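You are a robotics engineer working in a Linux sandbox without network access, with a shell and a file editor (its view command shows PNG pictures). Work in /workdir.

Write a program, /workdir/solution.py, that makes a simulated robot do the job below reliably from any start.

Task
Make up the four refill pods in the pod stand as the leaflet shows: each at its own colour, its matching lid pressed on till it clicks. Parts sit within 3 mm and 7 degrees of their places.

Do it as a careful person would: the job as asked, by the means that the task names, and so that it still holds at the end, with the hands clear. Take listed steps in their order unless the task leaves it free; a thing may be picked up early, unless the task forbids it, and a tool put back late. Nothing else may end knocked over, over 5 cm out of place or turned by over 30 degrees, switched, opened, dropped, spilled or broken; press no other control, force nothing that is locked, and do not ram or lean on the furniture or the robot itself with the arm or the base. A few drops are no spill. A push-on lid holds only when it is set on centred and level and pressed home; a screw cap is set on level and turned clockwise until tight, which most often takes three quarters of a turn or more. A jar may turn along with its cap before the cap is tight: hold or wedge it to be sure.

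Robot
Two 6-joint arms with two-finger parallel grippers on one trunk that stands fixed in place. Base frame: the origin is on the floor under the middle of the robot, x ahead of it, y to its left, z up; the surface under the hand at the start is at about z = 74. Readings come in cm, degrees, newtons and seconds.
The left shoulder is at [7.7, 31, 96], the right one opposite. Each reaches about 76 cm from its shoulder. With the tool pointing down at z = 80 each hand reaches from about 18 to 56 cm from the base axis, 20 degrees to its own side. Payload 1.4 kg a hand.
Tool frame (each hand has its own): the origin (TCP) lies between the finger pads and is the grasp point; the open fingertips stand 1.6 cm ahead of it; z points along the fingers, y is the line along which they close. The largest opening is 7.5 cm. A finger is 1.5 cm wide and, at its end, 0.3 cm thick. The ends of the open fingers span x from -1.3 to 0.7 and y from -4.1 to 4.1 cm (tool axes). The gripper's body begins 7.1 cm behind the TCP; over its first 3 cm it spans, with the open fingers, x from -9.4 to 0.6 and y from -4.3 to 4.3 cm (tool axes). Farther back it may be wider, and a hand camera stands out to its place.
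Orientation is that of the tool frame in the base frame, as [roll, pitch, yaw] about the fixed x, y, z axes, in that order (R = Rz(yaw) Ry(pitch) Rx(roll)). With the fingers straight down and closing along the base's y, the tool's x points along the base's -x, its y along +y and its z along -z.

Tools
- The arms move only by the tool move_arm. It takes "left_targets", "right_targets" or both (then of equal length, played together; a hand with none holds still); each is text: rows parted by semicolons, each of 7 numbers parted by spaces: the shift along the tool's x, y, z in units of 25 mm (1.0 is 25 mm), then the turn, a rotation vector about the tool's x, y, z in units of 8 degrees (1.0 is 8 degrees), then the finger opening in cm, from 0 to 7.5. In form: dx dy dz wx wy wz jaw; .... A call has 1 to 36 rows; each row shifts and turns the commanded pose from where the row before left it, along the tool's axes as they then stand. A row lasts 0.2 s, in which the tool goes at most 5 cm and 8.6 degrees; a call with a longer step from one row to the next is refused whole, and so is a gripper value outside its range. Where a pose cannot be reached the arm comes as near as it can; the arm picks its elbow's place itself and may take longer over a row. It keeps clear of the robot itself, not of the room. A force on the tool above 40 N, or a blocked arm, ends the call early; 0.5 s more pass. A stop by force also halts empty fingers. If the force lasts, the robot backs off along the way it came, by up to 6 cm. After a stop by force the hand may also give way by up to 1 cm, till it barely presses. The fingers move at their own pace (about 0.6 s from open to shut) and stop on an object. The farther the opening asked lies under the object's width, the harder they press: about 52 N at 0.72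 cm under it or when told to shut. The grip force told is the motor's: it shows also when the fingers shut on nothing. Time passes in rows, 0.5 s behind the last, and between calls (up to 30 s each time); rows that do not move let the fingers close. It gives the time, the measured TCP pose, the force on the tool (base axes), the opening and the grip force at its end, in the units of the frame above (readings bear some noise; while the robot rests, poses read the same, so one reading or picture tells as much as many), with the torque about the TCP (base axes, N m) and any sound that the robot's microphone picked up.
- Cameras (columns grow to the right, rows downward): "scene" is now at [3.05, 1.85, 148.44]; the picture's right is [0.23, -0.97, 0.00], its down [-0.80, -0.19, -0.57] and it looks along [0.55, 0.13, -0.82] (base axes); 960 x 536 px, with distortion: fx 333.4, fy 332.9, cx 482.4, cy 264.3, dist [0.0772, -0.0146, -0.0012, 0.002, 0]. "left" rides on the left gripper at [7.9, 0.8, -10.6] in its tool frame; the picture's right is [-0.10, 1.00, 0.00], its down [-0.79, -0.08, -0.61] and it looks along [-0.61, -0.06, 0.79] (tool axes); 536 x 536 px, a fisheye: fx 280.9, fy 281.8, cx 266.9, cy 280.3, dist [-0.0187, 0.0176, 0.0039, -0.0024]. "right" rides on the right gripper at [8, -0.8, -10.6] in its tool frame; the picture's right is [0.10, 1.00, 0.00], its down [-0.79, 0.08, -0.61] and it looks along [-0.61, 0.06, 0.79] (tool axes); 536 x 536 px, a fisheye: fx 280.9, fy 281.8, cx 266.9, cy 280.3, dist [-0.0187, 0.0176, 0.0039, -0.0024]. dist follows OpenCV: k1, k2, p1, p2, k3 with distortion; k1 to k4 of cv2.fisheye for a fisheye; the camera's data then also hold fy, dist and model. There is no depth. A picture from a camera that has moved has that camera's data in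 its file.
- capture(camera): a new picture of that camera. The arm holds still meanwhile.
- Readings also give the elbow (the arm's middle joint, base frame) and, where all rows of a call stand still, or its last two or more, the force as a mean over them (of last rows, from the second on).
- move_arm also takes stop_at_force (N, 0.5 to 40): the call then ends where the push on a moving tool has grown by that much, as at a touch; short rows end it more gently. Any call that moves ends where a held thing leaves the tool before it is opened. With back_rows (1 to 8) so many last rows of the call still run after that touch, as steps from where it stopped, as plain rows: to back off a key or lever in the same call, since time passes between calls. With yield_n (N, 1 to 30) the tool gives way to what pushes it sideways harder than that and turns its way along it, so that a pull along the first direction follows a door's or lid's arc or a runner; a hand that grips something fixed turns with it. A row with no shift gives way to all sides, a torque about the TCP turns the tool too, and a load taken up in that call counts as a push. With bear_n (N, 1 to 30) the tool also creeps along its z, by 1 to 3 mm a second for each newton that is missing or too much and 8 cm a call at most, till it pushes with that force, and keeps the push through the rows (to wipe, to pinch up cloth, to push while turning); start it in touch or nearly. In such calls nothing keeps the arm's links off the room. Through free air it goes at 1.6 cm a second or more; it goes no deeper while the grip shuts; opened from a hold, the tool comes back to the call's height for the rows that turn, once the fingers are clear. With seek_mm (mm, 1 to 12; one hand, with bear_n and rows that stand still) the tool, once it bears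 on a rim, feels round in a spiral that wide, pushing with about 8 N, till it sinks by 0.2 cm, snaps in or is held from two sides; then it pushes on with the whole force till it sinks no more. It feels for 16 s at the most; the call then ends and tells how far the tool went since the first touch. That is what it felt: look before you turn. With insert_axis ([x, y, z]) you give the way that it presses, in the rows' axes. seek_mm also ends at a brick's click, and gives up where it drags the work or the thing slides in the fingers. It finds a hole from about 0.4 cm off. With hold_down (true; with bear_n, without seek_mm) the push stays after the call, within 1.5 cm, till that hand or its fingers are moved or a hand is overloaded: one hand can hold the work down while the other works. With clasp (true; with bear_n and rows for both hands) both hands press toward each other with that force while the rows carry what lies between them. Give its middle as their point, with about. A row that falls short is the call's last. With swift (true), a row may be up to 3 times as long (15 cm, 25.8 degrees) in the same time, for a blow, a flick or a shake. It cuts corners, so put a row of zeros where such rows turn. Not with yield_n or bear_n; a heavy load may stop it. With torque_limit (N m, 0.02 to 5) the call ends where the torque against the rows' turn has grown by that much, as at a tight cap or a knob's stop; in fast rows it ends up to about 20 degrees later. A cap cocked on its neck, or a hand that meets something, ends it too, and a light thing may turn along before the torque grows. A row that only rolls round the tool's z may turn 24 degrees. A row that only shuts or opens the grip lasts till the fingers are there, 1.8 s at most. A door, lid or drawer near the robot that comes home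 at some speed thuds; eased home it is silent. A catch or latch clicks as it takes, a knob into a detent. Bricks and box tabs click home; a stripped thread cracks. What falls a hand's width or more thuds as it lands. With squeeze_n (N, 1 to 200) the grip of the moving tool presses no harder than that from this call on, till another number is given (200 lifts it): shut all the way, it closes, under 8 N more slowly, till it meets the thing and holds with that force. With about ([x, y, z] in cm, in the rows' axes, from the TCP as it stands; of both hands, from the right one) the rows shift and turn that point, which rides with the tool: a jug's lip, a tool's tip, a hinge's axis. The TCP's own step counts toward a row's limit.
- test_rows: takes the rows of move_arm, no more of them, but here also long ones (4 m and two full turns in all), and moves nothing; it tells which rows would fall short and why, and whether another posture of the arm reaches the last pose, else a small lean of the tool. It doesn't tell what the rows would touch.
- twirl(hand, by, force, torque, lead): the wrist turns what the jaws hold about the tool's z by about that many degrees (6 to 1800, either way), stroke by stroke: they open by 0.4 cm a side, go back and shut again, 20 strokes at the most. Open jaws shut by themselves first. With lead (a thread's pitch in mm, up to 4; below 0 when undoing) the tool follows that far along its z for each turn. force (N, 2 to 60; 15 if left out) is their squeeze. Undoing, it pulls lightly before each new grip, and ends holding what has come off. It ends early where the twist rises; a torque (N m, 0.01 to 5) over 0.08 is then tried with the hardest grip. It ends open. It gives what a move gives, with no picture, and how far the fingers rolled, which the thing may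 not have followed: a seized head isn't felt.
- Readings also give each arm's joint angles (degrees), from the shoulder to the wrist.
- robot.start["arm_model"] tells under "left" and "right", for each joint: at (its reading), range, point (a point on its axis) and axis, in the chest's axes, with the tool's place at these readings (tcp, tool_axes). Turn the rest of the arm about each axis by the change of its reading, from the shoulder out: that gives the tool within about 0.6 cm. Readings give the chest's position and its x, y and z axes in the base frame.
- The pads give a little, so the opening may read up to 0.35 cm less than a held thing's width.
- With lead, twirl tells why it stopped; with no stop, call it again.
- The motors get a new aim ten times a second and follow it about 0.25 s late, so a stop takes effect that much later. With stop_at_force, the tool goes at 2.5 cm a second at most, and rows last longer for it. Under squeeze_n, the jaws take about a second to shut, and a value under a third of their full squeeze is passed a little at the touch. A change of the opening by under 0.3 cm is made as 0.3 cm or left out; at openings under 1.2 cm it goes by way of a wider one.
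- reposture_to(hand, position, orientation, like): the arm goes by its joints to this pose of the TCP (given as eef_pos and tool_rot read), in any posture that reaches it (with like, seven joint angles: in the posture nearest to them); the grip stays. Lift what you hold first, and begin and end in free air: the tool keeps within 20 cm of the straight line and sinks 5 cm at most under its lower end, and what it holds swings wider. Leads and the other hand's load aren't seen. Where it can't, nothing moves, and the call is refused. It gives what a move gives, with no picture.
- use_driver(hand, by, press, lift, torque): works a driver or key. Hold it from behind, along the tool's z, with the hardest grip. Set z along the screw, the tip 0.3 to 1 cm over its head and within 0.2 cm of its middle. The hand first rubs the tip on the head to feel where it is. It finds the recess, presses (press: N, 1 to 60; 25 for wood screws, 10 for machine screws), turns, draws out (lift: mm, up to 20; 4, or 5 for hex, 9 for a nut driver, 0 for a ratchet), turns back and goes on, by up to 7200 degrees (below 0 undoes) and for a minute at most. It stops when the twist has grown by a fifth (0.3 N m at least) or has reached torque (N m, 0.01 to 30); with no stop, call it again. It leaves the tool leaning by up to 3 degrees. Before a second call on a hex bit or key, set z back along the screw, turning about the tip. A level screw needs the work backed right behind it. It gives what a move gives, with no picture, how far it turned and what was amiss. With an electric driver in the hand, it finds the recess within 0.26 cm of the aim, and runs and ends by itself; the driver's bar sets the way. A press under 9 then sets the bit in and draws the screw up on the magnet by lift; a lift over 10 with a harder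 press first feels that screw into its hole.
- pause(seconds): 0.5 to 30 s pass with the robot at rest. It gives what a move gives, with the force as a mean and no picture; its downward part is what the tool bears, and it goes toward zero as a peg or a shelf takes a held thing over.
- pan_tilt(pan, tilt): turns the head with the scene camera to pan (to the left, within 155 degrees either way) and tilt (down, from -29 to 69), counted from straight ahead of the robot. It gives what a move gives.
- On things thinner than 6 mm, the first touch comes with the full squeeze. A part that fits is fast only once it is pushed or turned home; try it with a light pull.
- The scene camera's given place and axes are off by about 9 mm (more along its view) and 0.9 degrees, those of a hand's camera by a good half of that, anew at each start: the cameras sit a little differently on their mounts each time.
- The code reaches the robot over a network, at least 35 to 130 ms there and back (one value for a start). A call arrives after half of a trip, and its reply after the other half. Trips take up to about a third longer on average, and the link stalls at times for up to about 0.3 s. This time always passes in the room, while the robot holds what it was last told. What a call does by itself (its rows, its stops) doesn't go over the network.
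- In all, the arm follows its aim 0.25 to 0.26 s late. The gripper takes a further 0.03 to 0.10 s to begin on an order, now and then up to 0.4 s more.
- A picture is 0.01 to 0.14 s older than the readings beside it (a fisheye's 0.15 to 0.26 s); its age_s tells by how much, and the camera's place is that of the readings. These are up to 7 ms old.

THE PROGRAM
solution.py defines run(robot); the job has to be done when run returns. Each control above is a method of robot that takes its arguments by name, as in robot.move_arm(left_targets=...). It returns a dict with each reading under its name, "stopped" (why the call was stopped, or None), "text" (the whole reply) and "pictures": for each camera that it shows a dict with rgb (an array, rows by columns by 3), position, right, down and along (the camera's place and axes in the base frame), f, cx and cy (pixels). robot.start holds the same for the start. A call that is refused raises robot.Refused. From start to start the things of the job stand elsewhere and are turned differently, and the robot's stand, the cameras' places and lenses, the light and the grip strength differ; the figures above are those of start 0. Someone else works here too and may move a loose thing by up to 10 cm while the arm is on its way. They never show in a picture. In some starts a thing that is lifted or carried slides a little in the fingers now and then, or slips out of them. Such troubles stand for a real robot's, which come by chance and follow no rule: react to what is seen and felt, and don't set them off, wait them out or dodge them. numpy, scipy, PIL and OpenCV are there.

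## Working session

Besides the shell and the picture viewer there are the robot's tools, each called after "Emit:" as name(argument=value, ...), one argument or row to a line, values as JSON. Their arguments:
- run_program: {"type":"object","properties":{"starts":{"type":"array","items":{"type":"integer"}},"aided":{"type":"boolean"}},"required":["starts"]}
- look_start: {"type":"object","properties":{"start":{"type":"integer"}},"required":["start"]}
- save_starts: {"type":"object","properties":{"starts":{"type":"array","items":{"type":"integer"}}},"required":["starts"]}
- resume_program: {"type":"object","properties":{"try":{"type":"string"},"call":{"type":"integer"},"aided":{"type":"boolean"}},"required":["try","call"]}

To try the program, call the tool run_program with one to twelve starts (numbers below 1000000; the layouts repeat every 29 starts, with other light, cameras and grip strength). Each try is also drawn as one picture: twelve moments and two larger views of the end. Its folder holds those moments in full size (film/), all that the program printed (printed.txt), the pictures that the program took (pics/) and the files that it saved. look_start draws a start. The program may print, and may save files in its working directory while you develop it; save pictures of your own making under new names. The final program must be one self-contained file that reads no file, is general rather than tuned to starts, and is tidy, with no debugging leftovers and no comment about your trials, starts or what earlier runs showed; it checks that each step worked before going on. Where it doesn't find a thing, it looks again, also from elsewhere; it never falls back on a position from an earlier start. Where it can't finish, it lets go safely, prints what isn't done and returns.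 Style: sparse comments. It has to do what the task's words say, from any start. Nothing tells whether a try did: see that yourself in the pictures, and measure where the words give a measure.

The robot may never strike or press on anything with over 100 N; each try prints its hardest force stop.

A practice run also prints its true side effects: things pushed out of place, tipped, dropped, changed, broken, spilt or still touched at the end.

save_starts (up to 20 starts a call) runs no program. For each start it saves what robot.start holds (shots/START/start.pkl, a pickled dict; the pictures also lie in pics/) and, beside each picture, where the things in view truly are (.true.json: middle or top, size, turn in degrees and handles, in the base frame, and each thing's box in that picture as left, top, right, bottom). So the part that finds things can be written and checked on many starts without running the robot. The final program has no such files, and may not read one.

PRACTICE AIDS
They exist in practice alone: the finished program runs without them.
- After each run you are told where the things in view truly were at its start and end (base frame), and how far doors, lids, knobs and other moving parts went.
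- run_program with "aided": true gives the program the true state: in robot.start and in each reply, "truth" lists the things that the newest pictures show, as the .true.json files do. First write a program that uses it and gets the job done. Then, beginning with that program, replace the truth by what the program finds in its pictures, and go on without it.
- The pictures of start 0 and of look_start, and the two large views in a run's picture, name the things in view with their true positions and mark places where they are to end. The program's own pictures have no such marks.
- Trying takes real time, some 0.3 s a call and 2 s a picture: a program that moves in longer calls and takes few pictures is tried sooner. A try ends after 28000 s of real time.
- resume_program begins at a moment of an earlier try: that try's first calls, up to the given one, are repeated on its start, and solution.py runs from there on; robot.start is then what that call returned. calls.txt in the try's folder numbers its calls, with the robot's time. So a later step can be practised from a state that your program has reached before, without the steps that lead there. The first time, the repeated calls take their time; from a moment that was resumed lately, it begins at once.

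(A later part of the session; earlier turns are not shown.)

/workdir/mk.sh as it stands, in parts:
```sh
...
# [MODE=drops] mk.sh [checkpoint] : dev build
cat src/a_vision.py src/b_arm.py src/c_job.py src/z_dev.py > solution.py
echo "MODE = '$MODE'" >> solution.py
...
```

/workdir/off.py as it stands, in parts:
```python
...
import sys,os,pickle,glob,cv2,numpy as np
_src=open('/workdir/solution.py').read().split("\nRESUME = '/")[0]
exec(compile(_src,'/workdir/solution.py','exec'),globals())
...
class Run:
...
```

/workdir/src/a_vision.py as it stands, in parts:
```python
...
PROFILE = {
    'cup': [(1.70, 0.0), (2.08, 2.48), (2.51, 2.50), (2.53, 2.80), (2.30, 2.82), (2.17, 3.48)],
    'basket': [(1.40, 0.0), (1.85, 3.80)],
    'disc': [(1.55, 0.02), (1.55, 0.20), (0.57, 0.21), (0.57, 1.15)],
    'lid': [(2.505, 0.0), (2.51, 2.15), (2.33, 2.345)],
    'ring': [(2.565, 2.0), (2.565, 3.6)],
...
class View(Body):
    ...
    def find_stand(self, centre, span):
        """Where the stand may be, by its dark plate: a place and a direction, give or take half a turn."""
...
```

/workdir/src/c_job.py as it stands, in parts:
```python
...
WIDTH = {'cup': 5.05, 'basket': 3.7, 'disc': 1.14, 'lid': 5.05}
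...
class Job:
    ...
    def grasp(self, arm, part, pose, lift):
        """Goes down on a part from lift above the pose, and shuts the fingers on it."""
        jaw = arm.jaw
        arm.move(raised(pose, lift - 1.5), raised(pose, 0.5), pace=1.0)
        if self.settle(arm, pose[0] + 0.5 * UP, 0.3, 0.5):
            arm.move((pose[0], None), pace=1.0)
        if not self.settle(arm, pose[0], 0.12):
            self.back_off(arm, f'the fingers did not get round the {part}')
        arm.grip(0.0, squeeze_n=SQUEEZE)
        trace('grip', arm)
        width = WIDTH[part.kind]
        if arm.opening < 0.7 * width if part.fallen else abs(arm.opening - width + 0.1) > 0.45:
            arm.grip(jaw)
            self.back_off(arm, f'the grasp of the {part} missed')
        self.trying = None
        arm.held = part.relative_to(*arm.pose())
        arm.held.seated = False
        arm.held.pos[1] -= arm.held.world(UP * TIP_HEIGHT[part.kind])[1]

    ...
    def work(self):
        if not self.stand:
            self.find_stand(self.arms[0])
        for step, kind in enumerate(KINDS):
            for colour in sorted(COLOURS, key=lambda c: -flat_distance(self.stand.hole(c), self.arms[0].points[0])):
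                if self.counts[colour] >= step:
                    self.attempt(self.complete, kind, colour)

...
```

```bash
cd /workdir && sed -n 1,380p src/a_vision.py
```

```text
"""Makes up four refill pods in their stand: cups, then baskets, then discs, then lids.

The hand cameras are matched against edge models of the stand, the parts and the fingers.
That gives the place of each part and also calibrates the arms, whose readings are some degrees off.
Lengths are in cm, in the base frame unless a name says otherwise.
"""
from copy import copy

import cv2
import numpy as np
from scipy.linalg import block_diag
from scipy.ndimage import map_coordinates, uniform_filter1d
from scipy.spatial.transform import Rotation

UP = np.array([0.0, 0.0, 1.0])
DEG = np.pi / 180
TABLE_Z = 74.0
TRAY_Z = TABLE_Z + 0.4
TABLE_AREA = np.array([[22.0, -48.0], [66.0, 72.0]])
LEAFLET_X = 61.0  # beyond this, a part on white ground is a drawing
TABLE_RGB = np.array([0.917, 1.098, 0.984])
OPEN = 7.5
COLOURS = ('red', 'yellow', 'green', 'blue')
KINDS = ('cup', 'basket', 'disc', 'lid')
TINT = {'red': (0.82, -0.41, -0.41), 'yellow': (0.41, 0.41, -0.82), 'green': (-0.47, 0.75, -0.47),
        'blue': (-0.71, 0.0, 0.71), None: (0.0, 0.0, 1.0)}
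BRIGHT = np.full(3, 0.58)
ANY_EDGE = 0.45  # weight of an edge of any colour beside that of the expected one

# Outlines of the round parts as (radius, height) from the foot up.
PROFILE = {
    'cup': [(1.70, 0.0), (2.08, 2.48), (2.51, 2.50), (2.53, 2.80), (2.30, 2.82), (2.17, 3.48)],
    'basket': [(1.40, 0.0), (1.85, 3.80)],
    'disc': [(1.55, 0.02), (1.55, 0.20), (0.57, 0.21), (0.57, 1.15)],
    'lid': [(2.505, 0.0), (2.51, 2.15), (2.33, 2.345)],
    'ring': [(2.565, 2.0), (2.565, 3.6)],
}
MOUTH = {'cup': (1.955, 3.5), 'basket': (1.71, 3.79), 'ring': (2.165, 3.61)}
DOTS = (1.12, 0.108, 0.21)  # a disc's twelve holes: radius of their ring, their own, height
LYING = {'cup': 73 * DEG, 'basket': 83 * DEG, 'disc': 136 * DEG, 'lid': 90 * DEG}  # lean of a part on its side
LEAST_SCORE = {'cup': 9.0, 'basket': 3.5, 'disc': 3.5, 'lid': 9.0}  # for a fallen part to count as seen
DIMPLE = 0.51  # radius of the dent in a lid's top
SEAT_Z = {'cup': 76.03, 'basket': 76.32, 'disc': 79.48, 'lid': 78.88}
HOLE_X = 7.8 * np.array([-1.5, -0.5, 0.5, 1.5])
PLATE = (15.93, 3.93, 1.93)  # half length, half width, height
LABEL = (2.52, -3.72, -2.79, 2.05)  # half length, from y, to y, height

# Outline of a finger in tool axes, y counted from its pad.
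FINGER = np.array([[-4.93, 0.17, -3.5], [-0.77, 0.0, 1.6], [0.58, 0.0, 1.6], [0.58, 0.275, 1.6],
                   [0.66, 0.70, -1.18], [0.77, 1.55, -3.5], [0.9, 2.6, -6.2], [-7.0, 0.2, -6.2]])


def unit(v):
    return v / (np.linalg.norm(v, axis=-1, keepdims=True) + 1e-12)


def turn(rotvec):
    return cv2.Rodrigues(np.array(rotvec, float))[0]


def turn_of(matrix):
    return Rotation.from_matrix(matrix).as_rotvec()


def heading(angle):
    return np.stack([np.cos(angle), np.sin(angle), np.zeros_like(angle)], -1)


def flat_distance(a, b):
    return float(np.hypot(a[0] - b[0], a[1] - b[1]))


def on_table(points):
    return ((points[..., :2] > TABLE_AREA[0]) & (points[..., :2] < TABLE_AREA[1])).all(-1)


def lattice(span, cell, dims=2):
    steps = np.arange(-round(span / cell), round(span / cell) + 1) * cell
    return np.stack(np.meshgrid(steps, steps, steps if dims == 3 else [0.0], indexing='ij'), -1).reshape(-1, 3)


def hits(profile, eye, points, reach):
    """Whether the rays from eye, out to reach times the way to each point, meet a round body."""
    d = points - eye
    dz = np.where(np.abs(d[:, 2]) < 1e-9, 1e-9, d[:, 2])
    out = np.zeros(len(points), bool)
    for (r0, z0), (r1, z1) in zip(profile, profile[1:]):
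        t0, t1 = (z0 - eye[2]) / dz, (z1 - eye[2]) / dz
        lo, hi = np.maximum(np.minimum(t0, t1), 0), np.minimum(np.maximum(t0, t1), reach)
        slope = (r1 - r0) / (z1 - z0)
        r = r0 + slope * (eye[2] - z0)
        a = d[:, 0] ** 2 + d[:, 1] ** 2 - (slope * dz) ** 2
        b = d[:, :2] @ eye[:2] - r * slope * dz
        c = eye[:2] @ eye[:2] - r * r
        for t in (lo, hi, np.clip(-b / np.maximum(a, 1e-9), lo, hi)):
            out |= (lo < hi) & ((a * t + 2 * b) * t + c < 0)
    return out


def edge_rows(points, tangents, outward, channel, tag):
    """Edge samples: point, tangent, outward direction, the colour that falls outward, a tag."""
    n = len(points)
    return np.hstack([points] + [np.broadcast_to(v, (n, 3)) for v in (tangents, outward, channel)]
                     + [np.full((n, 1), tag)])


def circle_rows(radius, z, channel, tag, angles=None):
    if angles is None:
        count = int(14 + 16 * radius)
        angles = (np.arange(count) + 0.5) * 2 * np.pi / count
    out = heading(angles)
    return edge_rows(out * np.reshape(radius, (-1, 1)) + UP * np.reshape(z, (-1, 1)),
                     np.cross(UP, out), out, channel, tag)


def line_rows(a, b, outward, channel, tag, spacing=0.6):
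    a, b = np.array(a, float), np.array(b, float)
    count = max(2, int(np.linalg.norm(b - a) / spacing))
    share = (np.arange(count) + 1) / (count + 1)
    return edge_rows(a + share[:, None] * (b - a), unit(b - a), outward, channel, tag)


def edge_normals(rows, eye):
    normal = unit(np.cross(rows[:, 3:6], rows[:, :3] - eye))
    return normal * np.sign((normal * rows[:, 6:9]).sum(1))[:, None]


def silhouette_rows(profile, eye, channel):
    rows = [circle_rows(r, z, channel, k) for k, (r, z) in enumerate(profile)]
    for k, ((r0, z0), (r1, z1)) in enumerate(zip(profile, profile[1:])):
        share = np.arange(0.15, z1 - z0 - 0.1, 0.25) / (z1 - z0)
        cos = (r0 + (r1 - r0) * (eye[2] - z0) / (z1 - z0)) / (np.hypot(*eye[:2]) + 1e-9)
        if abs(cos) < 0.95 and len(share):
            for side in (-1, 1):
                angles = np.full(len(share), np.arctan2(eye[1], eye[0]) + side * np.arccos(cos))
                rows.append(circle_rows(r0 + share * (r1 - r0), z0 + share * (z1 - z0), channel, 10 + k, angles))
    rows = np.vstack(rows)
    return rows[~hits(profile, eye, rows[:, :3] + 0.012 * edge_normals(rows, eye), 9.0)]


class Body:
    """Something with a pose whose edges can be looked for; slack is the doubt in that pose."""

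    def __init__(self, pos, rot=None):
        self.pos = np.array(pos, float)
        self.rot = np.eye(3) if rot is None else rot
        self.slack = np.array([2.0, 2.0, 0.02, 0.05 * DEG, 0.05 * DEG, 10 * DEG])
        self.pivot = np.zeros(3)
        self.moved = np.zeros(6)
        self.match = 0.0
        self.seen = 0

    def local(self, points):
        return (points - self.pos) @ self.rot

    def world(self, points):
        return np.asarray(points) @ self.rot.T + self.pos

    def shift(self, step):
        centre, rot = self.world(self.pivot), turn(step[3:])
        self.pos = centre + rot @ (self.pos - centre) + step[:3]
        self.rot = rot @ self.rot
        self.moved = self.moved + step

    def edges(self, eye):
        rows = self.local_edges(self.local(eye))
        rows[:, :9] = (rows[:, :9].reshape(-1, 3) @ self.rot.T).reshape(-1, 9)
        rows[:, :3] += self.pos
        return rows


class Part(Body):
    def __init__(self, kind, colour, pos, rot=None, seated=False, filled=False, fallen=False):
        super().__init__(pos, rot)
        self.kind, self.colour = kind, colour if kind in ('cup', 'lid') else None
        self.radius, self.height = np.max(PROFILE[kind], 0)
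        self.pivot = UP * (self.height if kind in MOUTH else self.height / 2)
        self.seated, self.filled, self.fallen = seated, filled, fallen

    def top(self, sign=1):
        """The height of the highest point, or with sign -1 of the lowest."""
        heights = np.array(PROFILE[self.kind]) @ [np.sin(self.lean()), sign * np.cos(self.lean())]
        return self.pos[2] + sign * heights.max()

    def middle(self):
        return self.world(UP * self.height / 2)

    def lean(self):
        return np.arccos(np.clip(self.rot[2, 2], -1, 1))

    def base(self):
        """The place on which the part rests."""
        return np.r_[self.middle()[:2], self.top(-1)]

    def placed(self, pos, rot):
        """A copy, taken from the frame with this pose into the one that holds that frame."""
        return Part(self.kind, self.colour, pos + rot @ self.pos, rot @ self.rot, self.seated, self.filled, self.fallen)

    def relative_to(self, pos, rot):
        return self.placed(-pos @ rot, rot.T)

    def gap(self, points):
        x = self.local(points)
        return np.maximum(np.hypot(x[:, 0], x[:, 1]) - self.radius, np.abs(x[:, 2] - self.height / 2) - self.height / 2)

    def doubt(self, across, height, lean):
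        self.slack = np.array([across, across, height, lean, lean, 3 * DEG * (self.kind == 'disc')]) + 1e-4
        return self

    def __str__(self):
        return f'{self.colour} {self.kind}' if self.colour else self.kind

    def local_edges(self, eye):
        rows, near = [np.zeros((0, 13))], np.arctan2(eye[1], eye[0])
        if self.colour or self.fallen or self.kind == 'disc' and not self.seated:
            outline = silhouette_rows(PROFILE[self.kind], eye, TINT[self.colour])
            # On the near side a seated part meets its own colour, or its mirror image in the ring.
            rows.append(outline[(outline[:, 6:9] @ heading(near) < 0.45) | (not self.seated)])
        if eye[2] < -1 and self.fallen:
            foot = circle_rows(*PROFILE[self.kind][0], -BRIGHT if self.kind == 'lid' else BRIGHT, 26)
            rows.append(foot[hits(PROFILE[self.kind], eye, foot[:, :3] + 0.012 * edge_normals(foot, eye), 9.0)])
        if eye[2] < self.height + 1:
            return np.vstack(rows)
        if self.kind in MOUTH and not (self.filled and self.kind == 'cup'):
            mouth = circle_rows(*MOUTH[self.kind], -BRIGHT, 20)
            rows.append(mouth[(mouth[:, 6:9] @ heading(near) < 0.45) | (not self.filled)])
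        if self.kind == 'basket' and self.seated:
            rows.append(circle_rows(1.88, self.height, BRIGHT, 21))
        if self.kind == 'lid':
            rows.append(circle_rows(*PROFILE['lid'][1], BRIGHT, 24, near + np.linspace(-1, 1, 15)))
            rows.append(circle_rows(DIMPLE, self.height, -BRIGHT, 25, near + np.pi + np.linspace(-1.3, 1.3, 9)))
        if self.kind == 'disc':
            ring, radius, z = DOTS
            dot = circle_rows(radius, z, -BRIGHT, 22, near + np.arange(4) * np.pi / 2)
            dots = np.vstack([dot + np.r_[ring * heading(k * np.pi / 6), np.zeros(10)] for k in range(12)])
            rows.append(dots[~hits(PROFILE['disc'], eye, dots[:, :3] + 0.05 * UP, 1.0)])
            if self.seated:
                rows.append(circle_rows(0.59, self.height, BRIGHT, 23))
        return np.vstack(rows)

    def skin(self, eye):
        """Patches of the hull that face the eye: points, areas as seen, which mirror the ceiling, which span the top."""
        hull, out = [(0.0, 0.0), *PROFILE[self.kind], (0.0, self.height)], heading(np.arange(20) * np.pi / 10)
        patches = []
        for (r0, z0), (r1, z1) in zip(hull, hull[1:]):
            count = int(np.hypot(r1 - r0, z1 - z0) / 0.5) + 1
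            for r, z in np.linspace((r0, z0), (r1, z1), 2 * count + 1)[1::2]:
                patches.append(np.c_[out * r + UP * z, (out * (z1 - z0) - UP * (r1 - r0)) * r * np.pi / 10 / count])
        patches = np.vstack(patches)
        points, normals = self.world(patches[:, :3]), patches[:, 3:] @ self.rot.T
        back = unit(eye - points)
        area = (normals * back).sum(1)
        upward = 2 * area * normals[:, 2] / (normals ** 2).sum(1) - back[:, 2] > 0.15
        return [values[area > 0] for values in (points, area, upward, patches[:, 2] > self.height - 1e-3)]

    def hides(self, eye, points):
        eye, points = self.local(eye), self.local(points)
        hidden = hits(PROFILE[self.kind], eye, points, 1.0)
        if self.kind in MOUTH:
            radius, z = MOUTH[self.kind]
            crossing = eye + (points - eye) * ((eye[2] - z) / np.maximum(eye[2] - points[:, 2:], 1e-6))
            hidden &= (np.maximum(np.hypot(*crossing.T[:2]), np.hypot(*points.T[:2])) > radius) | (points[:, 2] < 0)
        return hidden


def resting(kind, colour, place, lean, angle):
    """A part that rests on a place, leaning toward the heading angle."""
    part = Part(kind, colour, [0, 0, 0], turn(lean * heading(angle + np.pi / 2)), fallen=True)
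    part.pos = place - part.base()
    return part


def rests(kind):
    """The leans and headings in which a part may come to rest, alone or against something."""
    return [(lean, angle) for lean, count in ((0, 1), (50 * DEG, 12), (LYING[kind], 24), (155 * DEG, 8), (np.pi, 1))
            for angle in np.arange(count) * 2 * np.pi / count]


class Stand(Body):
    """The stand with so many parts in each colour's pod; pods holds those parts in the stand's frame."""
    kind = 'stand'

    def __init__(self, xy, yaw, counts):
        super().__init__([xy[0], xy[1], TABLE_Z], turn(UP * yaw))
        self.counts, self.pods = dict(counts), {}
        for colour, x in zip(COLOURS, HOLE_X):
            self.pods[colour] = [Part(kind, colour, [x, 0, SEAT_Z[kind] - TABLE_Z], seated=True, filled=k + 1 < counts[colour])
                                 for k, kind in enumerate(KINDS[:counts[colour]])]

    def yaw(self):
        return np.arctan2(self.rot[1, 0], self.rot[0, 0])

    def hole(self, colour):
        return self.world([HOLE_X[COLOURS.index(colour)], 0, PLATE[2]])

    def label(self, colour):
        half, y0, y1, z = LABEL
        return self.world(np.linspace([-0.9 * half, 0, 0], [0.9 * half, 0, 0], 9) + [HOLE_X[COLOURS.index(colour)], (y0 + y1) / 2, z])

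    def contents(self):
        return [part for parts in self.pods.values() for part in parts]

    def top(self):
        return self.pos[2] + max([MOUTH['ring'][1]] + [part.top() for part in self.contents()])

    def without(self, *colours):
        other = copy(self)
        other.pods = {colour: [] if colour in colours else parts for colour, parts in self.pods.items()}
        return other

    def landmarks(self):
        """The seated parts that show where each pod is: its lid, or else its cup and basket."""
        return [part for parts in self.pods.values() for part in parts[3:] or parts[:2]]

    def gap(self, points):
        x = self.local(points)
        plate = np.max(np.c_[np.abs(x[:, :2]), x[:, 2]] - PLATE, 1)
        radius, top = PROFILE['ring'][1]
        rings = np.maximum(np.hypot(np.abs(x[:, :1] - HOLE_X).min(1), x[:, 1]) - radius, x[:, 2] - top)
        return np.min([plate, rings] + [part.gap(x) for part in self.contents()], 0)

    def covers(self, points, margin):
        return (np.abs(self.local(points)[..., :2]) < np.array(PLATE[:2]) + margin).all(-1)

    def local_edges(self, eye):
        x, y, top = PLATE
        corners = np.array([[-x, -y, 0], [x, -y, 0], [x, y, 0], [-x, y, 0]])
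        rows = []
        for k in range(4):
            a, b = corners[k], corners[(k + 1) % 4]
            out = np.cross(unit(b - a), UP)
            if (eye - a) @ out < -1:
                rows.append(line_rows(a + top * UP, b + top * UP, out, -BRIGHT, 40))
        half, y0, y1, z = LABEL
        for colour, x in zip(COLOURS, HOLE_X):
            corners = np.array([[x - half, y0, z], [x + half, y0, z], [x + half, y1, z], [x - half, y1, z]])
            for k in range(4):
                a, b = corners[k], corners[(k + 1) % 4]
                rows.append(line_rows(a, b, np.cross(unit(b - a), UP), TINT[colour], 30, 0.22 if k % 2 else 0.4))
            if not self.counts[colour]:
                inner = circle_rows(*MOUTH['ring'], -BRIGHT, 20)
                inner = inner[inner[:, 6:9] @ (eye - [x, 0, 0]) > -0.1 * (eye[2] - 3)]
                rows.append(np.vstack([inner, circle_rows(*PROFILE['ring'][1], BRIGHT, 21)]) + np.eye(13)[0] * x)
        rows = np.vstack(rows + [part.edges(eye) for part in self.landmarks()])
        return rows[~self.local_hides(eye, rows[:, :3] + 0.03 * UP)]

    def local_hides(self, eye, points):
        return np.any([hits(PROFILE['ring'], eye - [x, 0, 0], points - [x, 0, 0], 1.0) for x in HOLE_X]
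                      + [part.hides(eye, points) for part in self.contents() if part.kind != 'disc'], 0)

    def hides(self, eye, points):
        return self.local_hides(self.local(eye), self.local(points))


class Fingers(Body):
    kind = 'fingers'

    def __init__(self, tcp, tool, opening):
        super().__init__(tcp, tool)
        self.opening = opening
        self.slack = np.r_[[0.5] * 3, [0.4 * DEG] * 3]

    def outline(self, side):
        return (FINGER + [0, self.opening / 2, 0]) * [1, side, 1]

    def local_edges(self, eye):
        rows = []
        for side in (-1, 1):
            v = self.outline(side)
            rows += [line_rows(v[0], v[1], [0, -side, 0], -BRIGHT, 0, 0.5),
                     line_rows(v[2], v[3], UP, -BRIGHT, 1),
                     line_rows(v[3], v[4], [0, side, 0], -BRIGHT, 2, 0.35),
                     line_rows(v[4], v[5], [0, side, 0], -BRIGHT, 3, 0.3)]
        return np.vstack(rows)


class View(Body):
    """A hand camera's picture, balanced on the table's colour so that the table's brightness is 1."""

    def __init__(self, picture, lens, fingers, cov, tone):
```

```bash
cd /workdir && sed -n 380,721p src/a_vision.py
```

```text
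    def __init__(self, picture, lens, fingers, cov, tone):
        super().__init__(fingers.world(lens[0]), fingers.rot @ lens[1])
        self.pivot, self.cov, self.moved_cov = self.local(fingers.pos), cov, cov
        self.focal = np.array([picture['f'], picture['fy']])
        self.centre = np.array([picture['cx'], picture['cy']])
        self.dist = np.r_[np.array(picture['dist'])[::-1], 1.0]
        self.size = np.array(picture['rgb'].shape[1::-1])
        self.occluders, self.held = [], None
        self.lens_rot, self.opening = lens[1], fingers.opening
        self.whole = np.zeros(self.size[::-1], np.uint8)
        cv2.circle(self.whole, tuple(self.centre.astype(int)), int(1.08 * self.focal[0]), 1, -1)
        self.whole[:4] = self.whole[-4:] = self.whole[:, :4] = self.whole[:, -4:] = 0
        self.free = self.whole * (self.gripper_mask(fingers) == 0)
        rgb = cv2.GaussianBlur(picture['rgb'].astype(np.float32), (0, 0), 0.6)
        smooth = cv2.GaussianBlur(rgb, (0, 0), 0.8)
        self.tone = self.table_tone(smooth, tone)
        gain = (TABLE_RGB / self.tone).astype(np.float32)
        self.rgb, logs = rgb * gain, np.log(smooth * gain + 0.03)
        self.soft = cv2.GaussianBlur(self.rgb, (0, 0), 1.2)
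        red, blue, light = logs[..., 0] - logs[..., 1], logs[..., 2] - logs[..., 1], self.rgb.mean(2)
        self.hues = 3 * logs - 2.42 * logs.mean(2, keepdims=True)
        self.layers = {
            'red': (red > 0.45) & (blue > -0.5),
            'yellow': (blue < -0.45) & (red > -0.05) & (red < 0.6),
            'green': (red < -0.36) & (blue < -0.2),
            'blue': (blue > 0.3) & (red < 0),
            'table': (np.abs(red + 0.18) < 0.1) & (np.abs(blue + 0.11) < 0.1) & (light > 0.4),
            'dark': (light < 0.68) & (red > -0.12) & (red < 0.4) & (np.abs(blue) < 0.3),
            'grey': np.clip((blue + 0.075) / 0.06, 0, 1) * ((light > 0.53) & (np.abs(red) < 0.2) & (blue < 0.3)),
            'white': np.clip((blue + 0.25) / 0.1, 0.6, 4) * ((light > 0.55) & (np.abs(red) < 0.3) & (np.abs(blue) < 0.3)),
        }

    def project(self, points):
        x = self.local(points)
        radius = np.hypot(x[..., 0], x[..., 1]) + 1e-12
        angle = np.minimum(np.arctan2(radius, x[..., 2]), 1.4)
        return x[..., :2] * (angle * np.polyval(self.dist, angle ** 2) / radius)[..., None] * self.focal + self.centre

    def gripper_mask(self, fingers):
        mask = np.zeros_like(self.whole)
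        bar = np.array([[0.9, y, -5.9] for y in (-9, -4, 0, 4, 9)] + [[4, y, -11.5] for y in (9, 4, 0, -4, -9)])
        for outline in (fingers.outline(-1), fingers.outline(1), bar):
            dense = np.vstack([np.linspace(a, b, 6) for a, b in zip(outline, np.roll(outline, -1, 0))])
            cv2.fillPoly(mask, [np.round(self.project(fingers.world(dense))).astype(np.int32)], 1)
        return cv2.dilate(mask, np.ones((7, 7), np.uint8))

    def table_tone(self, rgb, tone):
        """The table's colour in this picture, sought near the one it last had."""
        points = lattice(34, 0.5) + [self.pos[0], self.pos[1], TABLE_Z]
        points = points[on_table(points)]
        samples = self.sample(rgb, self.project(points[self.visible(points)])) + 1
        tone = np.median(samples, 0) if tone is None else tone
        for _ in range(3):
            alike = np.log(samples / tone).std(1) < 0.045
            if alike.sum() > 100:
                tone = np.median(samples[alike], 0)
        return tone

    def sample(self, image, uv):
        col, row = np.moveaxis(np.clip(np.round(uv), 0, self.size - 1).astype(int), -1, 0)
        return image[row, col]

    def sight(self, body):
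        """The pixels where a body can show: the fingers hide neither themselves nor a wide held part."""
        unmasked = body is not None and (body.kind == 'fingers' or body is self.held and body.kind != 'disc')
        return self.whole if unmasked else self.free

    def visible(self, points, body=None):
        ok = self.sample(self.sight(body), self.project(points)) > 0
        if body is not None and body is self.held and body.kind in ('cup', 'lid'):
            _, y, z = self.lens_rot @ (self.local(points) - self.pivot).T
            ok &= (np.abs(y) < self.opening / 2 - 0.15) | (z > 1.7)
        for other in self.occluders:
            if other is not body and ok.any():
                ok[ok] = ~other.hides(self.pos, points[ok])
        return ok

    def expected_edges(self, body):
        """The body's edges in sight: rows, 3-D normals, pixels, pixel normals, pixels per cm."""
        rows = body.edges(self.pos)
        normal = edge_normals(rows, self.pos)
        margin = normal * np.linalg.norm(rows[:, :3] - self.pos, axis=1, keepdims=True) * 2 / self.focal[0]
        ok = self.visible(rows[:, :3] + margin + 0.03 * UP, body) & self.visible(rows[:, :3] - margin + 0.03 * UP, body)
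        rows, normal = rows[ok], normal[ok]
        uv = self.project(rows[:, :3])
        across = unit((self.project(rows[:, :3] + 0.01 * rows[:, 3:6]) - uv)[:, ::-1] * [1, -1])
        scale = ((self.project(rows[:, :3] + 0.01 * normal) - uv) * across).sum(1) * 100
        return rows, normal, uv, across * np.sign(scale)[:, None], np.abs(scale)

    def outline(self, body):
        """The rows and pixel normals of the edges in sight, leaving out the holes of discs."""
        rows, _, _, across, _ = self.expected_edges(body)
        return rows[rows[:, 12] != 22], across[rows[:, 12] != 22]

    def measure(self, body, reach):
        """For each edge sample: point, gradient, miss in pixels, whether an edge was found, tag."""
        rows, normal, uv, across, scale = self.expected_edges(body)
        steps = np.arange(-reach - 1, reach + 1.01, 0.5)
        at = uv[:, None] + steps[:, None] * across[:, None]
        level = np.stack([map_coordinates(self.rgb[..., c], [at[..., 1], at[..., 0]], order=1, mode='nearest')
                          for c in range(3)], -1)
        change = level[:, :-2] - level[:, 2:]
        fall = (change * rows[:, None, 9:12]).sum(2) + ANY_EDGE * np.linalg.norm(change, axis=2)
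        a, b, c = fall[:, :-2], fall[:, 1:-1], fall[:, 2:]
        peaks = np.where((b >= a) & (b >= c), b, 0) * np.exp(-0.5 * (steps[2:-2] / reach) ** 2)
        index = np.arange(len(rows)), peaks.argmax(1)
        miss = steps[2:-2][index[1]] + 0.25 * (a - c)[index] / np.minimum((a - 2 * b + c)[index], -1e-6)
        return rows[:, :3], normal * scale[:, None], miss, peaks[index] > np.where(rows[:, 12] < 30, 0.04, 0.1), rows[:, 12]

    def fit(self, bodies, reaches=(4, 2.5, 1.5, 1.5), camera=True):
        """Moves the bodies, and the camera, until the model's edges lie on the picture's.

        Where the first body is the stand, the others ride on it.
        """
        everything = [self] + list(bodies)
        riders = bodies[1:] if bodies[0].kind == 'stand' else []
        prior = block_diag(np.linalg.inv(self.cov) if camera else 1e12 * np.eye(6),
                           *[np.diag(body.slack ** -2.0) for body in bodies])
        for reach in reaches:
            blocks, misses = [], []
            for k, body in enumerate(bodies, 1):
                points, gradient, miss, found, _ = self.measure(body, reach)
                body.seen = len(points)
                body.match = np.mean(found & (np.abs(miss) < 0.9)) if len(points) else 0.0
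                points, gradient = points[found], gradient[found]
                block = np.zeros((len(points), len(prior)))
                for slot, sign in [(0, -1), (k, 1)] + [(1, 1)] * (body in riders):
                    lever = points - everything[slot].world(everything[slot].pivot)
                    block[:, 6 * slot:6 * slot + 6] = sign * np.hstack([gradient, np.cross(lever, gradient)])
                blocks.append(block)
                misses.append(miss[found])
            jac, miss = np.vstack(blocks), np.concatenate(misses)
            total = np.concatenate([self.moved * camera] + [body.moved for body in bodies])
            step = np.zeros(len(prior))
            for width in (reach, 0.5 * reach, 0.3 * reach, 0.3 * reach):
                weighted = jac.T * (0.4 * reach) ** -2 / (1 + ((jac @ step - miss) / width) ** 2)
                info = weighted @ jac + prior
                step = np.linalg.solve(info, weighted @ miss - prior @ total)
            base = copy(bodies[0])
            for body, part in zip(everything, step.reshape(-1, 6)):
                body.shift(part)
            for body in riders:
                body.pos = bodies[0].world(base.local(body.pos))
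        if camera:
            self.moved_cov = np.linalg.inv(info)[:6, :6]

    def slide(self, body, offsets):
        """Shifts the body by that offset which puts its edges on the strongest matching ones."""
        rows, across = self.outline(body)
        if not len(rows):
            return
        rows, across = rows[::1 + len(rows) // 160], across[::1 + len(rows) // 160]
        uv = self.project(rows[:, :3] + offsets[:, None])
        fall = ((self.sample(self.soft, uv - 1.5 * across) - self.sample(self.soft, uv + 1.5 * across)) * rows[:, 9:12]).sum(2)
        score = (np.tanh(fall / 0.12) * self.sample(self.sight(body), uv)).sum(1)
        body.shift(np.r_[offsets[score.argmax()], 0, 0, 0])

    def top_view(self, centre, z, span, cell):
        """A level grid at height z, its pixels, and which of them the picture shows."""
        points = lattice(span, cell) + [centre[0], centre[1], z]
        points = points.reshape(2 * round(span / cell) + 1, -1, 3)
        uv = self.project(points)
        known = self.sample(self.free, uv) * (np.linalg.norm(points - self.pos, axis=2) < 48)
        return points, uv, known.astype(np.float32)

    def shows(self, layer, points, body=None):
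        """For those of the points that are in sight, whether they belong to a colour layer."""
        return self.sample(self.layers[layer], self.project(points[self.visible(points, body)]))

    def share(self, layer, points, body=None):
        shown = self.shows(layer, points, body)
        return shown.sum() / max(len(shown), 1)

    def spin_disc(self, disc, offsets=np.zeros((1, 3))):
        """Shifts and turns a disc onto its ring of holes, and tells how well that ring shows."""
        angles = np.arange(96) * 2 * np.pi / 96
        points = disc.world(heading(angles) * DOTS[0] + UP * DOTS[2])
        ok = self.visible(points, disc) & ~disc.hides(self.pos, points + 0.05 * UP)
        uv = self.project(points + offsets[:, None])
        level = map_coordinates(self.rgb.mean(2), [uv[..., 1], uv[..., 0]], order=1)
        dark = (uniform_filter1d(level, 8, mode='wrap') - level)[:, ok]
        wave = dark @ np.exp(12j * angles[ok]) / (np.sqrt(ok.sum() * (dark ** 2).sum(1) / 2) + 0.1)
        best = (np.abs(wave) * np.abs(dark @ np.exp(12j * angles[ok]))).argmax()
        disc.shift(np.r_[offsets[best], 0, 0, 0])
        disc.rot = disc.rot @ turn(UP * np.angle(wave[best]) / 12)
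        return abs(wave[best])

    def confirms(self, part):
        """Whether enough of a fitted part is in sight, and its edges and its face both look right."""
        if part.seen < 0.4 * len(part.edges(self.pos)) or part.match < (0.76 if part.kind == 'basket' and not part.seated else 0.62):
            return False
        if part.kind == 'disc':
            return self.spin_disc(part) > 0.45
        face = lattice(1.0, 0.25) + UP * (part.height + 0.03)
        return self.share(part.colour or 'dark', part.world(face), part) > 0.7

    def blobs(self, layer, height, radius, centre, span):
        """Places near a centre where a colour layer shows a round patch."""
        points, uv, known = self.top_view(centre, TRAY_Z + height, span + 3, 0.2)
        field = self.sample(self.layers[layer], uv).astype(np.float32)
        if layer == 'white':
            known = known * (field > 0)
        distance = np.linalg.norm(lattice(3.6, 0.2), axis=1).reshape(37, 37)

        def mean(kernel):
            kernel = (kernel / kernel.sum()).astype(np.float32)
            cover = cv2.filter2D(known, -1, kernel)
            return cv2.filter2D(field * known, -1, kernel) / np.maximum(cover, 0.05), cover

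        (inside, cover), (around, _) = mean(distance < radius), mean(np.abs(distance - radius - 0.9) < 0.4)
        score = (inside - around * (1.0 if layer == 'white' else 0.7)) * np.minimum(cover / 0.6, 1)
        score[np.linalg.norm(points[..., :2] - centre[:2], axis=2) > span] = 0
        for other in self.occluders:
            if other.kind == 'stand':
                score[other.covers(points, 0.5)] = 0
        peaks = []
        while score.max() > 0.3 and len(peaks) < 8:
            peaks.append(points[np.unravel_index(score.argmax(), score.shape)])
            score[np.linalg.norm(points - peaks[-1], axis=2) < radius + 1.2] = 0
        return peaks

    def find_parts(self, centre, span):
        """The parts that stand upright on the table or a tray within span of a place."""
        guesses = [(kind, colour, peak) for colour in COLOURS for kind, height in (('cup', 2.6), ('lid', 1.4))
                   for peak in self.blobs(colour, height, 2.0, centre, span)[:2]]
        guesses += [('basket', None, peak) for peak in self.blobs('dark', 3.8, 1.5, centre, span)]
        guesses += [('disc', None, peak) for peak in self.blobs('white', 0.3, 1.4, centre, span)]
        found = []
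        for part in sorted(filter(None, [self.match_part(*guess) for guess in guesses]), key=lambda part: -part.match):
            if all(flat_distance(part.pos, other.pos) > 3 and (not part.colour or str(part) != str(other))
                   for other in found):
                found.append(part)
        return found

    def match_part(self, kind, colour, near):
        sway = np.sqrt(self.moved_cov[3, 3] + self.moved_cov[4, 4])
        part = Part(kind, colour, [near[0], near[1], TRAY_Z]).doubt(3.0, 0.3 + 20 * sway, sway)
        everything = self.occluders
        self.occluders = [other for other in everything
                          if other is self.held or other.kind == 'stand' or flat_distance(other.pos, near) > 3]
        self.slide(part, lattice(1.2 if colour else 0.6, 0.1))
        if kind == 'disc':
            self.spin_disc(part, lattice(0.3, 0.06))
        self.fit([part], (4, 2.5, 1.5, 1.5) if sway > DEG else (2.5, 1.5, 1.5), camera=False)
        good = abs(part.moved[2]) < 0.9 + 50 * sway and self.confirms(part)
        around = part.world(circle_rows(part.radius + 0.6, 0, UP, 0)[:, :3])
        if self.share('table', around, part) > 0.45:
            part.moved[2] += TRAY_Z - TABLE_Z
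        elif part.pos[0] > LEAFLET_X and self.share('grey', around, part) > 0.3:
            good = False
        self.occluders = everything
        return part.doubt(3.0, 1.0 if kind == 'basket' else 0.12, 0) if good else None

    def blank(self, parts):
        """Leaves the pixels of these parts out of all further search."""
        self.free = self.free.copy()
        for part in parts:
            points = part.middle() + 1.12 * (part.skin(self.pos)[0] - part.middle())
            cv2.fillConvexPoly(self.free, cv2.convexHull(np.round(self.project(points)).astype(np.int32)), 0)

    def rate(self, part, offsets):
        """Shifts a part to where its outline and its surface account best for the picture, and rates that."""
        rows, across = self.outline(part)
        uv = self.project(rows[:, :3] + offsets[:, None])
        cross, along = (((self.sample(self.hues, uv - 1.3 * way) - self.sample(self.hues, uv + 1.3 * way)) ** 2).sum(2)
                        for way in (across, across[:, ::-1] * [1, -1]))
        length = 0.26 * np.linalg.norm(np.cross(unit(rows[:, :3] - self.pos), rows[:, 3:6]), axis=1)
        score = (np.maximum(cross - along, 0) / (cross + along + 0.0016) - 0.45) * self.sample(self.free, uv) @ length
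        points, area, upward, top = part.skin(self.pos)
        uv = self.project(points + offsets[:, None])
        own, dark = (self.sample(self.layers[layer], uv) - 0.5 for layer in (part.colour or 'grey', 'dark'))
        if part.kind == 'basket':  # bright steel is grey only where it mirrors the ceiling
            own = np.where(top, 0.7 * dark, own * np.where(upward, 2.2, -0.4) - 1.5 * (dark > 0))
        score += own * self.sample(self.free, uv) @ area
        part.shift(np.r_[offsets[score.argmax()], 0, 0, 0])
        part.match = score.max()
        if part.kind == 'lid':  # its top is of one shade, its hollow is not
            topside = part.local(self.pos)[2] > 0
            face = np.vstack([circle_rows(radius, part.height * topside, UP, 0)[:, :3] for radius in (1.0, 1.4, 1.8)])
            shades = np.log(self.sample(self.soft, self.project(part.world(face))).max(1) + 0.01)
            part.match -= 5 * (topside == (shades.std() > 0.11))
        return part

    def try_rests(self, kind, colour, near):
        """A fallen part near a place, fitted and rated in each way that it may rest."""
        bare = self.share('table', circle_rows(3.0, 0, UP, 0)[:, :3] + [near[0], near[1], TABLE_Z]) > 0.5
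        place = np.array([near[0], near[1], TABLE_Z if bare else TRAY_Z])
        parts = [self.rate(resting(kind, colour, place, *rest), lattice(1.56, 0.13)) for rest in rests(kind)]
        for part in parts:
            part.match -= 1.5 * (min(abs(part.lean() - lean) for lean in (0, LYING[kind], np.pi)) > DEG)
        return parts

    def find_fallen(self, kind, colour, centre, span):
        """A part that has fallen, however it lies, or None."""
        colour = colour if kind in ('cup', 'lid') else None
        around, fits = circle_rows(3.8, 0, UP, 0)[:, :3], []
        for peak in self.blobs(colour or 'grey', 0.8 if kind == 'disc' else 2.7, 2.0 if colour else 1.3, centre, span):
            grey = self.shows('grey', peak + around) > 0.7
            if on_table(peak) and (colour or grey.sum() < 0.15 * len(grey)):
                fits += self.try_rests(kind, colour, peak)
        return max([part for part in fits if part.match > LEAST_SCORE[kind]], key=lambda part: part.match, default=None)

    def find_stand(self, centre, span):
        """Where the stand may be, by its dark plate: a place and a direction, give or take half a turn."""
        cell = 0.5
        points, uv, known = self.top_view(centre, TABLE_Z + 1.5, span + 18, cell)
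        field = (self.sample(self.layers['dark'], uv) * 1.0 - self.sample(self.layers['table'], uv)) * known
        window = lattice(18, cell).reshape(73, 73, 3)
        best = (-np.inf,)
        for yaw in np.arange(0, 180, 4) * DEG:
            beyond = (np.abs(window @ turn(UP * yaw))[..., :2] - PLATE[:2]).max(2)
            inside, around = beyond < -0.3, np.abs(beyond - 1.6) < 0.8
            score = cv2.filter2D(field, -1, inside / inside.sum() - 0.7 * around / around.sum(),
                                 borderType=cv2.BORDER_CONSTANT)[36:-36, 36:-36]
            index = np.unravel_index(score.argmax(), score.shape)
            if score[index] > best[0]:
                best = score[index], points[36:-36, 36:-36][index], yaw
        return best[1:]

    def match_stand(self, guess, span, reaches, known=False):
        """The stand fitted from a guess, and a copy of this view with the camera's pose set right by it."""
        whole, view = copy(guess), copy(self)
        others = [other for other in self.occluders if other.kind != 'stand']
        view.occluders = [whole] + others
        if span:
            view.slide(whole, lattice(span, span / 14))
        if reaches:
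            view.fit([whole], reaches)
        # The pods have play in their holes, so they are fitted as things of their own in the end.
        parts = {part: part.placed(whole.pos, whole.rot).doubt(0.08, 0.02, 0) for part in whole.landmarks()}
        bodies = [whole.without(*COLOURS), *parts.values()]
        view.occluders = bodies + others
        view.fit(bodies, (6, 4, 2.5, 1.5, 1.5))
        stand = copy(bodies[0])
        parts = {old: new.relative_to(stand.pos, stand.rot) for old, new in parts.items() if new.match > 0.6 and new.seen > 14}
        stand.pods = {colour: [parts.get(part, part) for part in pod] for colour, pod in whole.pods.items()}
        _, gradient, miss, found, _ = map(np.concatenate, zip(*[view.measure(body, 1.5) for body in bodies]))
        good, weight = found & (np.abs(miss) < 1.1), (unit(gradient) @ stand.rot[:, :2]) ** 2
        labels = np.concatenate([view.shows(colour, stand.label(colour)) for colour in COLOURS])
        # The fit must be borne out along the stand, across it, and by the colours of its labels.
        stand.match = min(good @ weight / np.maximum(weight.sum(0), 12)) * (labels.sum() + 2 * known > (len(labels) + 3) / 2)
        return stand, view
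```

```bash
cd /workdir && export OMP_NUM_THREADS=1 OPENBLAS_NUM_THREADS=1 && python - <<'E'
p='src/c_job.py'
s=open(p).read()
old="""        width = WIDTH[part.kind]
        if arm.opening < 0.7 * width if part.fallen else abs(arm.opening - width + 0.1) > 0.45:
"""
new="""        narrowest = 2 * min(PROFILE[part.kind])[0] - 0.35
        if arm.opening < narrowest if part.fallen else abs(arm.opening - WIDTH[part.kind] + 0.1) > 0.45:
"""
assert old in s
s=s.replace(old,new)
open(p,'w').write(s)
E
cat > mkclean.py <<'E'
import re
s=''.join(open('src/'+f).read() for f in ('a_vision.py','b_arm.py','c_job.py'))
s=re.sub(r'^ *trace\(.*\n','',s,flags=re.M)
old="""        if not self.stand:
            self.find_stand(self.arms[0])
"""
assert old in s
s=s.replace(old,"        self.find_stand(self.arms[0])\n")
assert 'trace' not in s
compile(s,'solution.py','exec')
open('solution.py','w').write(s)
print(len(s.splitlines()),'lines; longest',max(map(len,s.splitlines())))
E
python mkclean.py; ./mk.sh; cat off.py; timeout 300 python - <<'E'
from off import *
r=Run('020_start36')
print(len(r.rec) if hasattr(r,'rec') else dir(r))
E
```

```text
1600 lines; longest 134
"""Offline access to recorded states: for r in Run(name): job,arm = r.at(n)."""
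import sys,os,pickle,glob,cv2,numpy as np
_src=open('/workdir/solution.py').read().split("\nRESUME = '/")[0]
exec(compile(_src,'/workdir/solution.py','exec'),globals())
Job.look=_look
LOG=[]
def log(*a): LOG.append(' '.join(str(round(float(x),2)) if isinstance(x,(float,np.floating)) else str(x) for x in a))
class Run:
    def __init__(s,name):
        s.d=d=glob.glob('/workdir/runs/'+name+'*')[0]; s.name=os.path.basename(d); L=pickle.load(open(d+'/rec.pkl','rb')); s.rec=L['rec']; s.states=L['states']; s.start=L['start']
        pics=sorted([p for p in glob.glob(d+'/pics/*.png') if not os.path.basename(p).startswith('000')],key=lambda p:int(os.path.basename(p).split('_')[0]))
        caps=[i+1 for i,r in enumerate(s.rec) if r[2].get('pictures')]; s.pic=dict(zip(caps,pics[len(pics)-len(caps):]))
        s.lines={}
        for l in open(d+'/debug.txt'):
            if l.startswith('#'): s.lines.setdefault(int(l[1:].split()[0]),[]).append(l)
    def having(s,word): return [n for n in s.states if n in s.pic and any(word in l for l in s.lines.get(n,[]))]
    def at(s,n):
        global REC
        s.n=n; s.base=0; s.truth=s.rec[n-1][2].get('truth'); REC=s
        st,side=s.states[n]; job=thaw(st,{},s)
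        for k,v in NEW_FIELDS.items(): job.__dict__.setdefault(k,v)
        for a in job.arms: a.__dict__.setdefault('right_bound',-47.0 if a.side=='right' else -21.0)
        if 'pods' in vars(job):
            job.counts={c:len(p) for c,p in job.pods.items()}
            if job.stand: job.stand=Stand(job.stand.pos,job.stand.yaw(),job.counts)
        return job,job.arms[side=='right']
    def pause(s,seconds):
        return next(r[2] for r in s.rec[:s.n][::-1] if 'left_eef_pos' in r[2])
    def capture(s,camera):
        r=dict(s.rec[s.n-1][2]); r['pictures']={c:dict(p,rgb=cv2.imread(s.pic[s.n])[...,::-1].copy()) for c,p in r['pictures'].items()}; return r
    def true(s,kind,pos):
        T=[t for t in s.truth or [] if t['name']==NAMES[kind]]
        if T:
            t=min(T,key=lambda t:np.linalg.norm(np.array(t['centre'])-pos))
            if np.linalg.norm(np.array(t['centre'])-pos)<3: return t
def runs(*names): return [Run(os.path.basename(d)) for n in names for d in sorted(glob.glob('/workdir/runs/'+n+'*'))]
os.makedirs('/workdir/tmp/rp',exist_ok=True); os.chdir('/workdir/tmp/rp')
474
```

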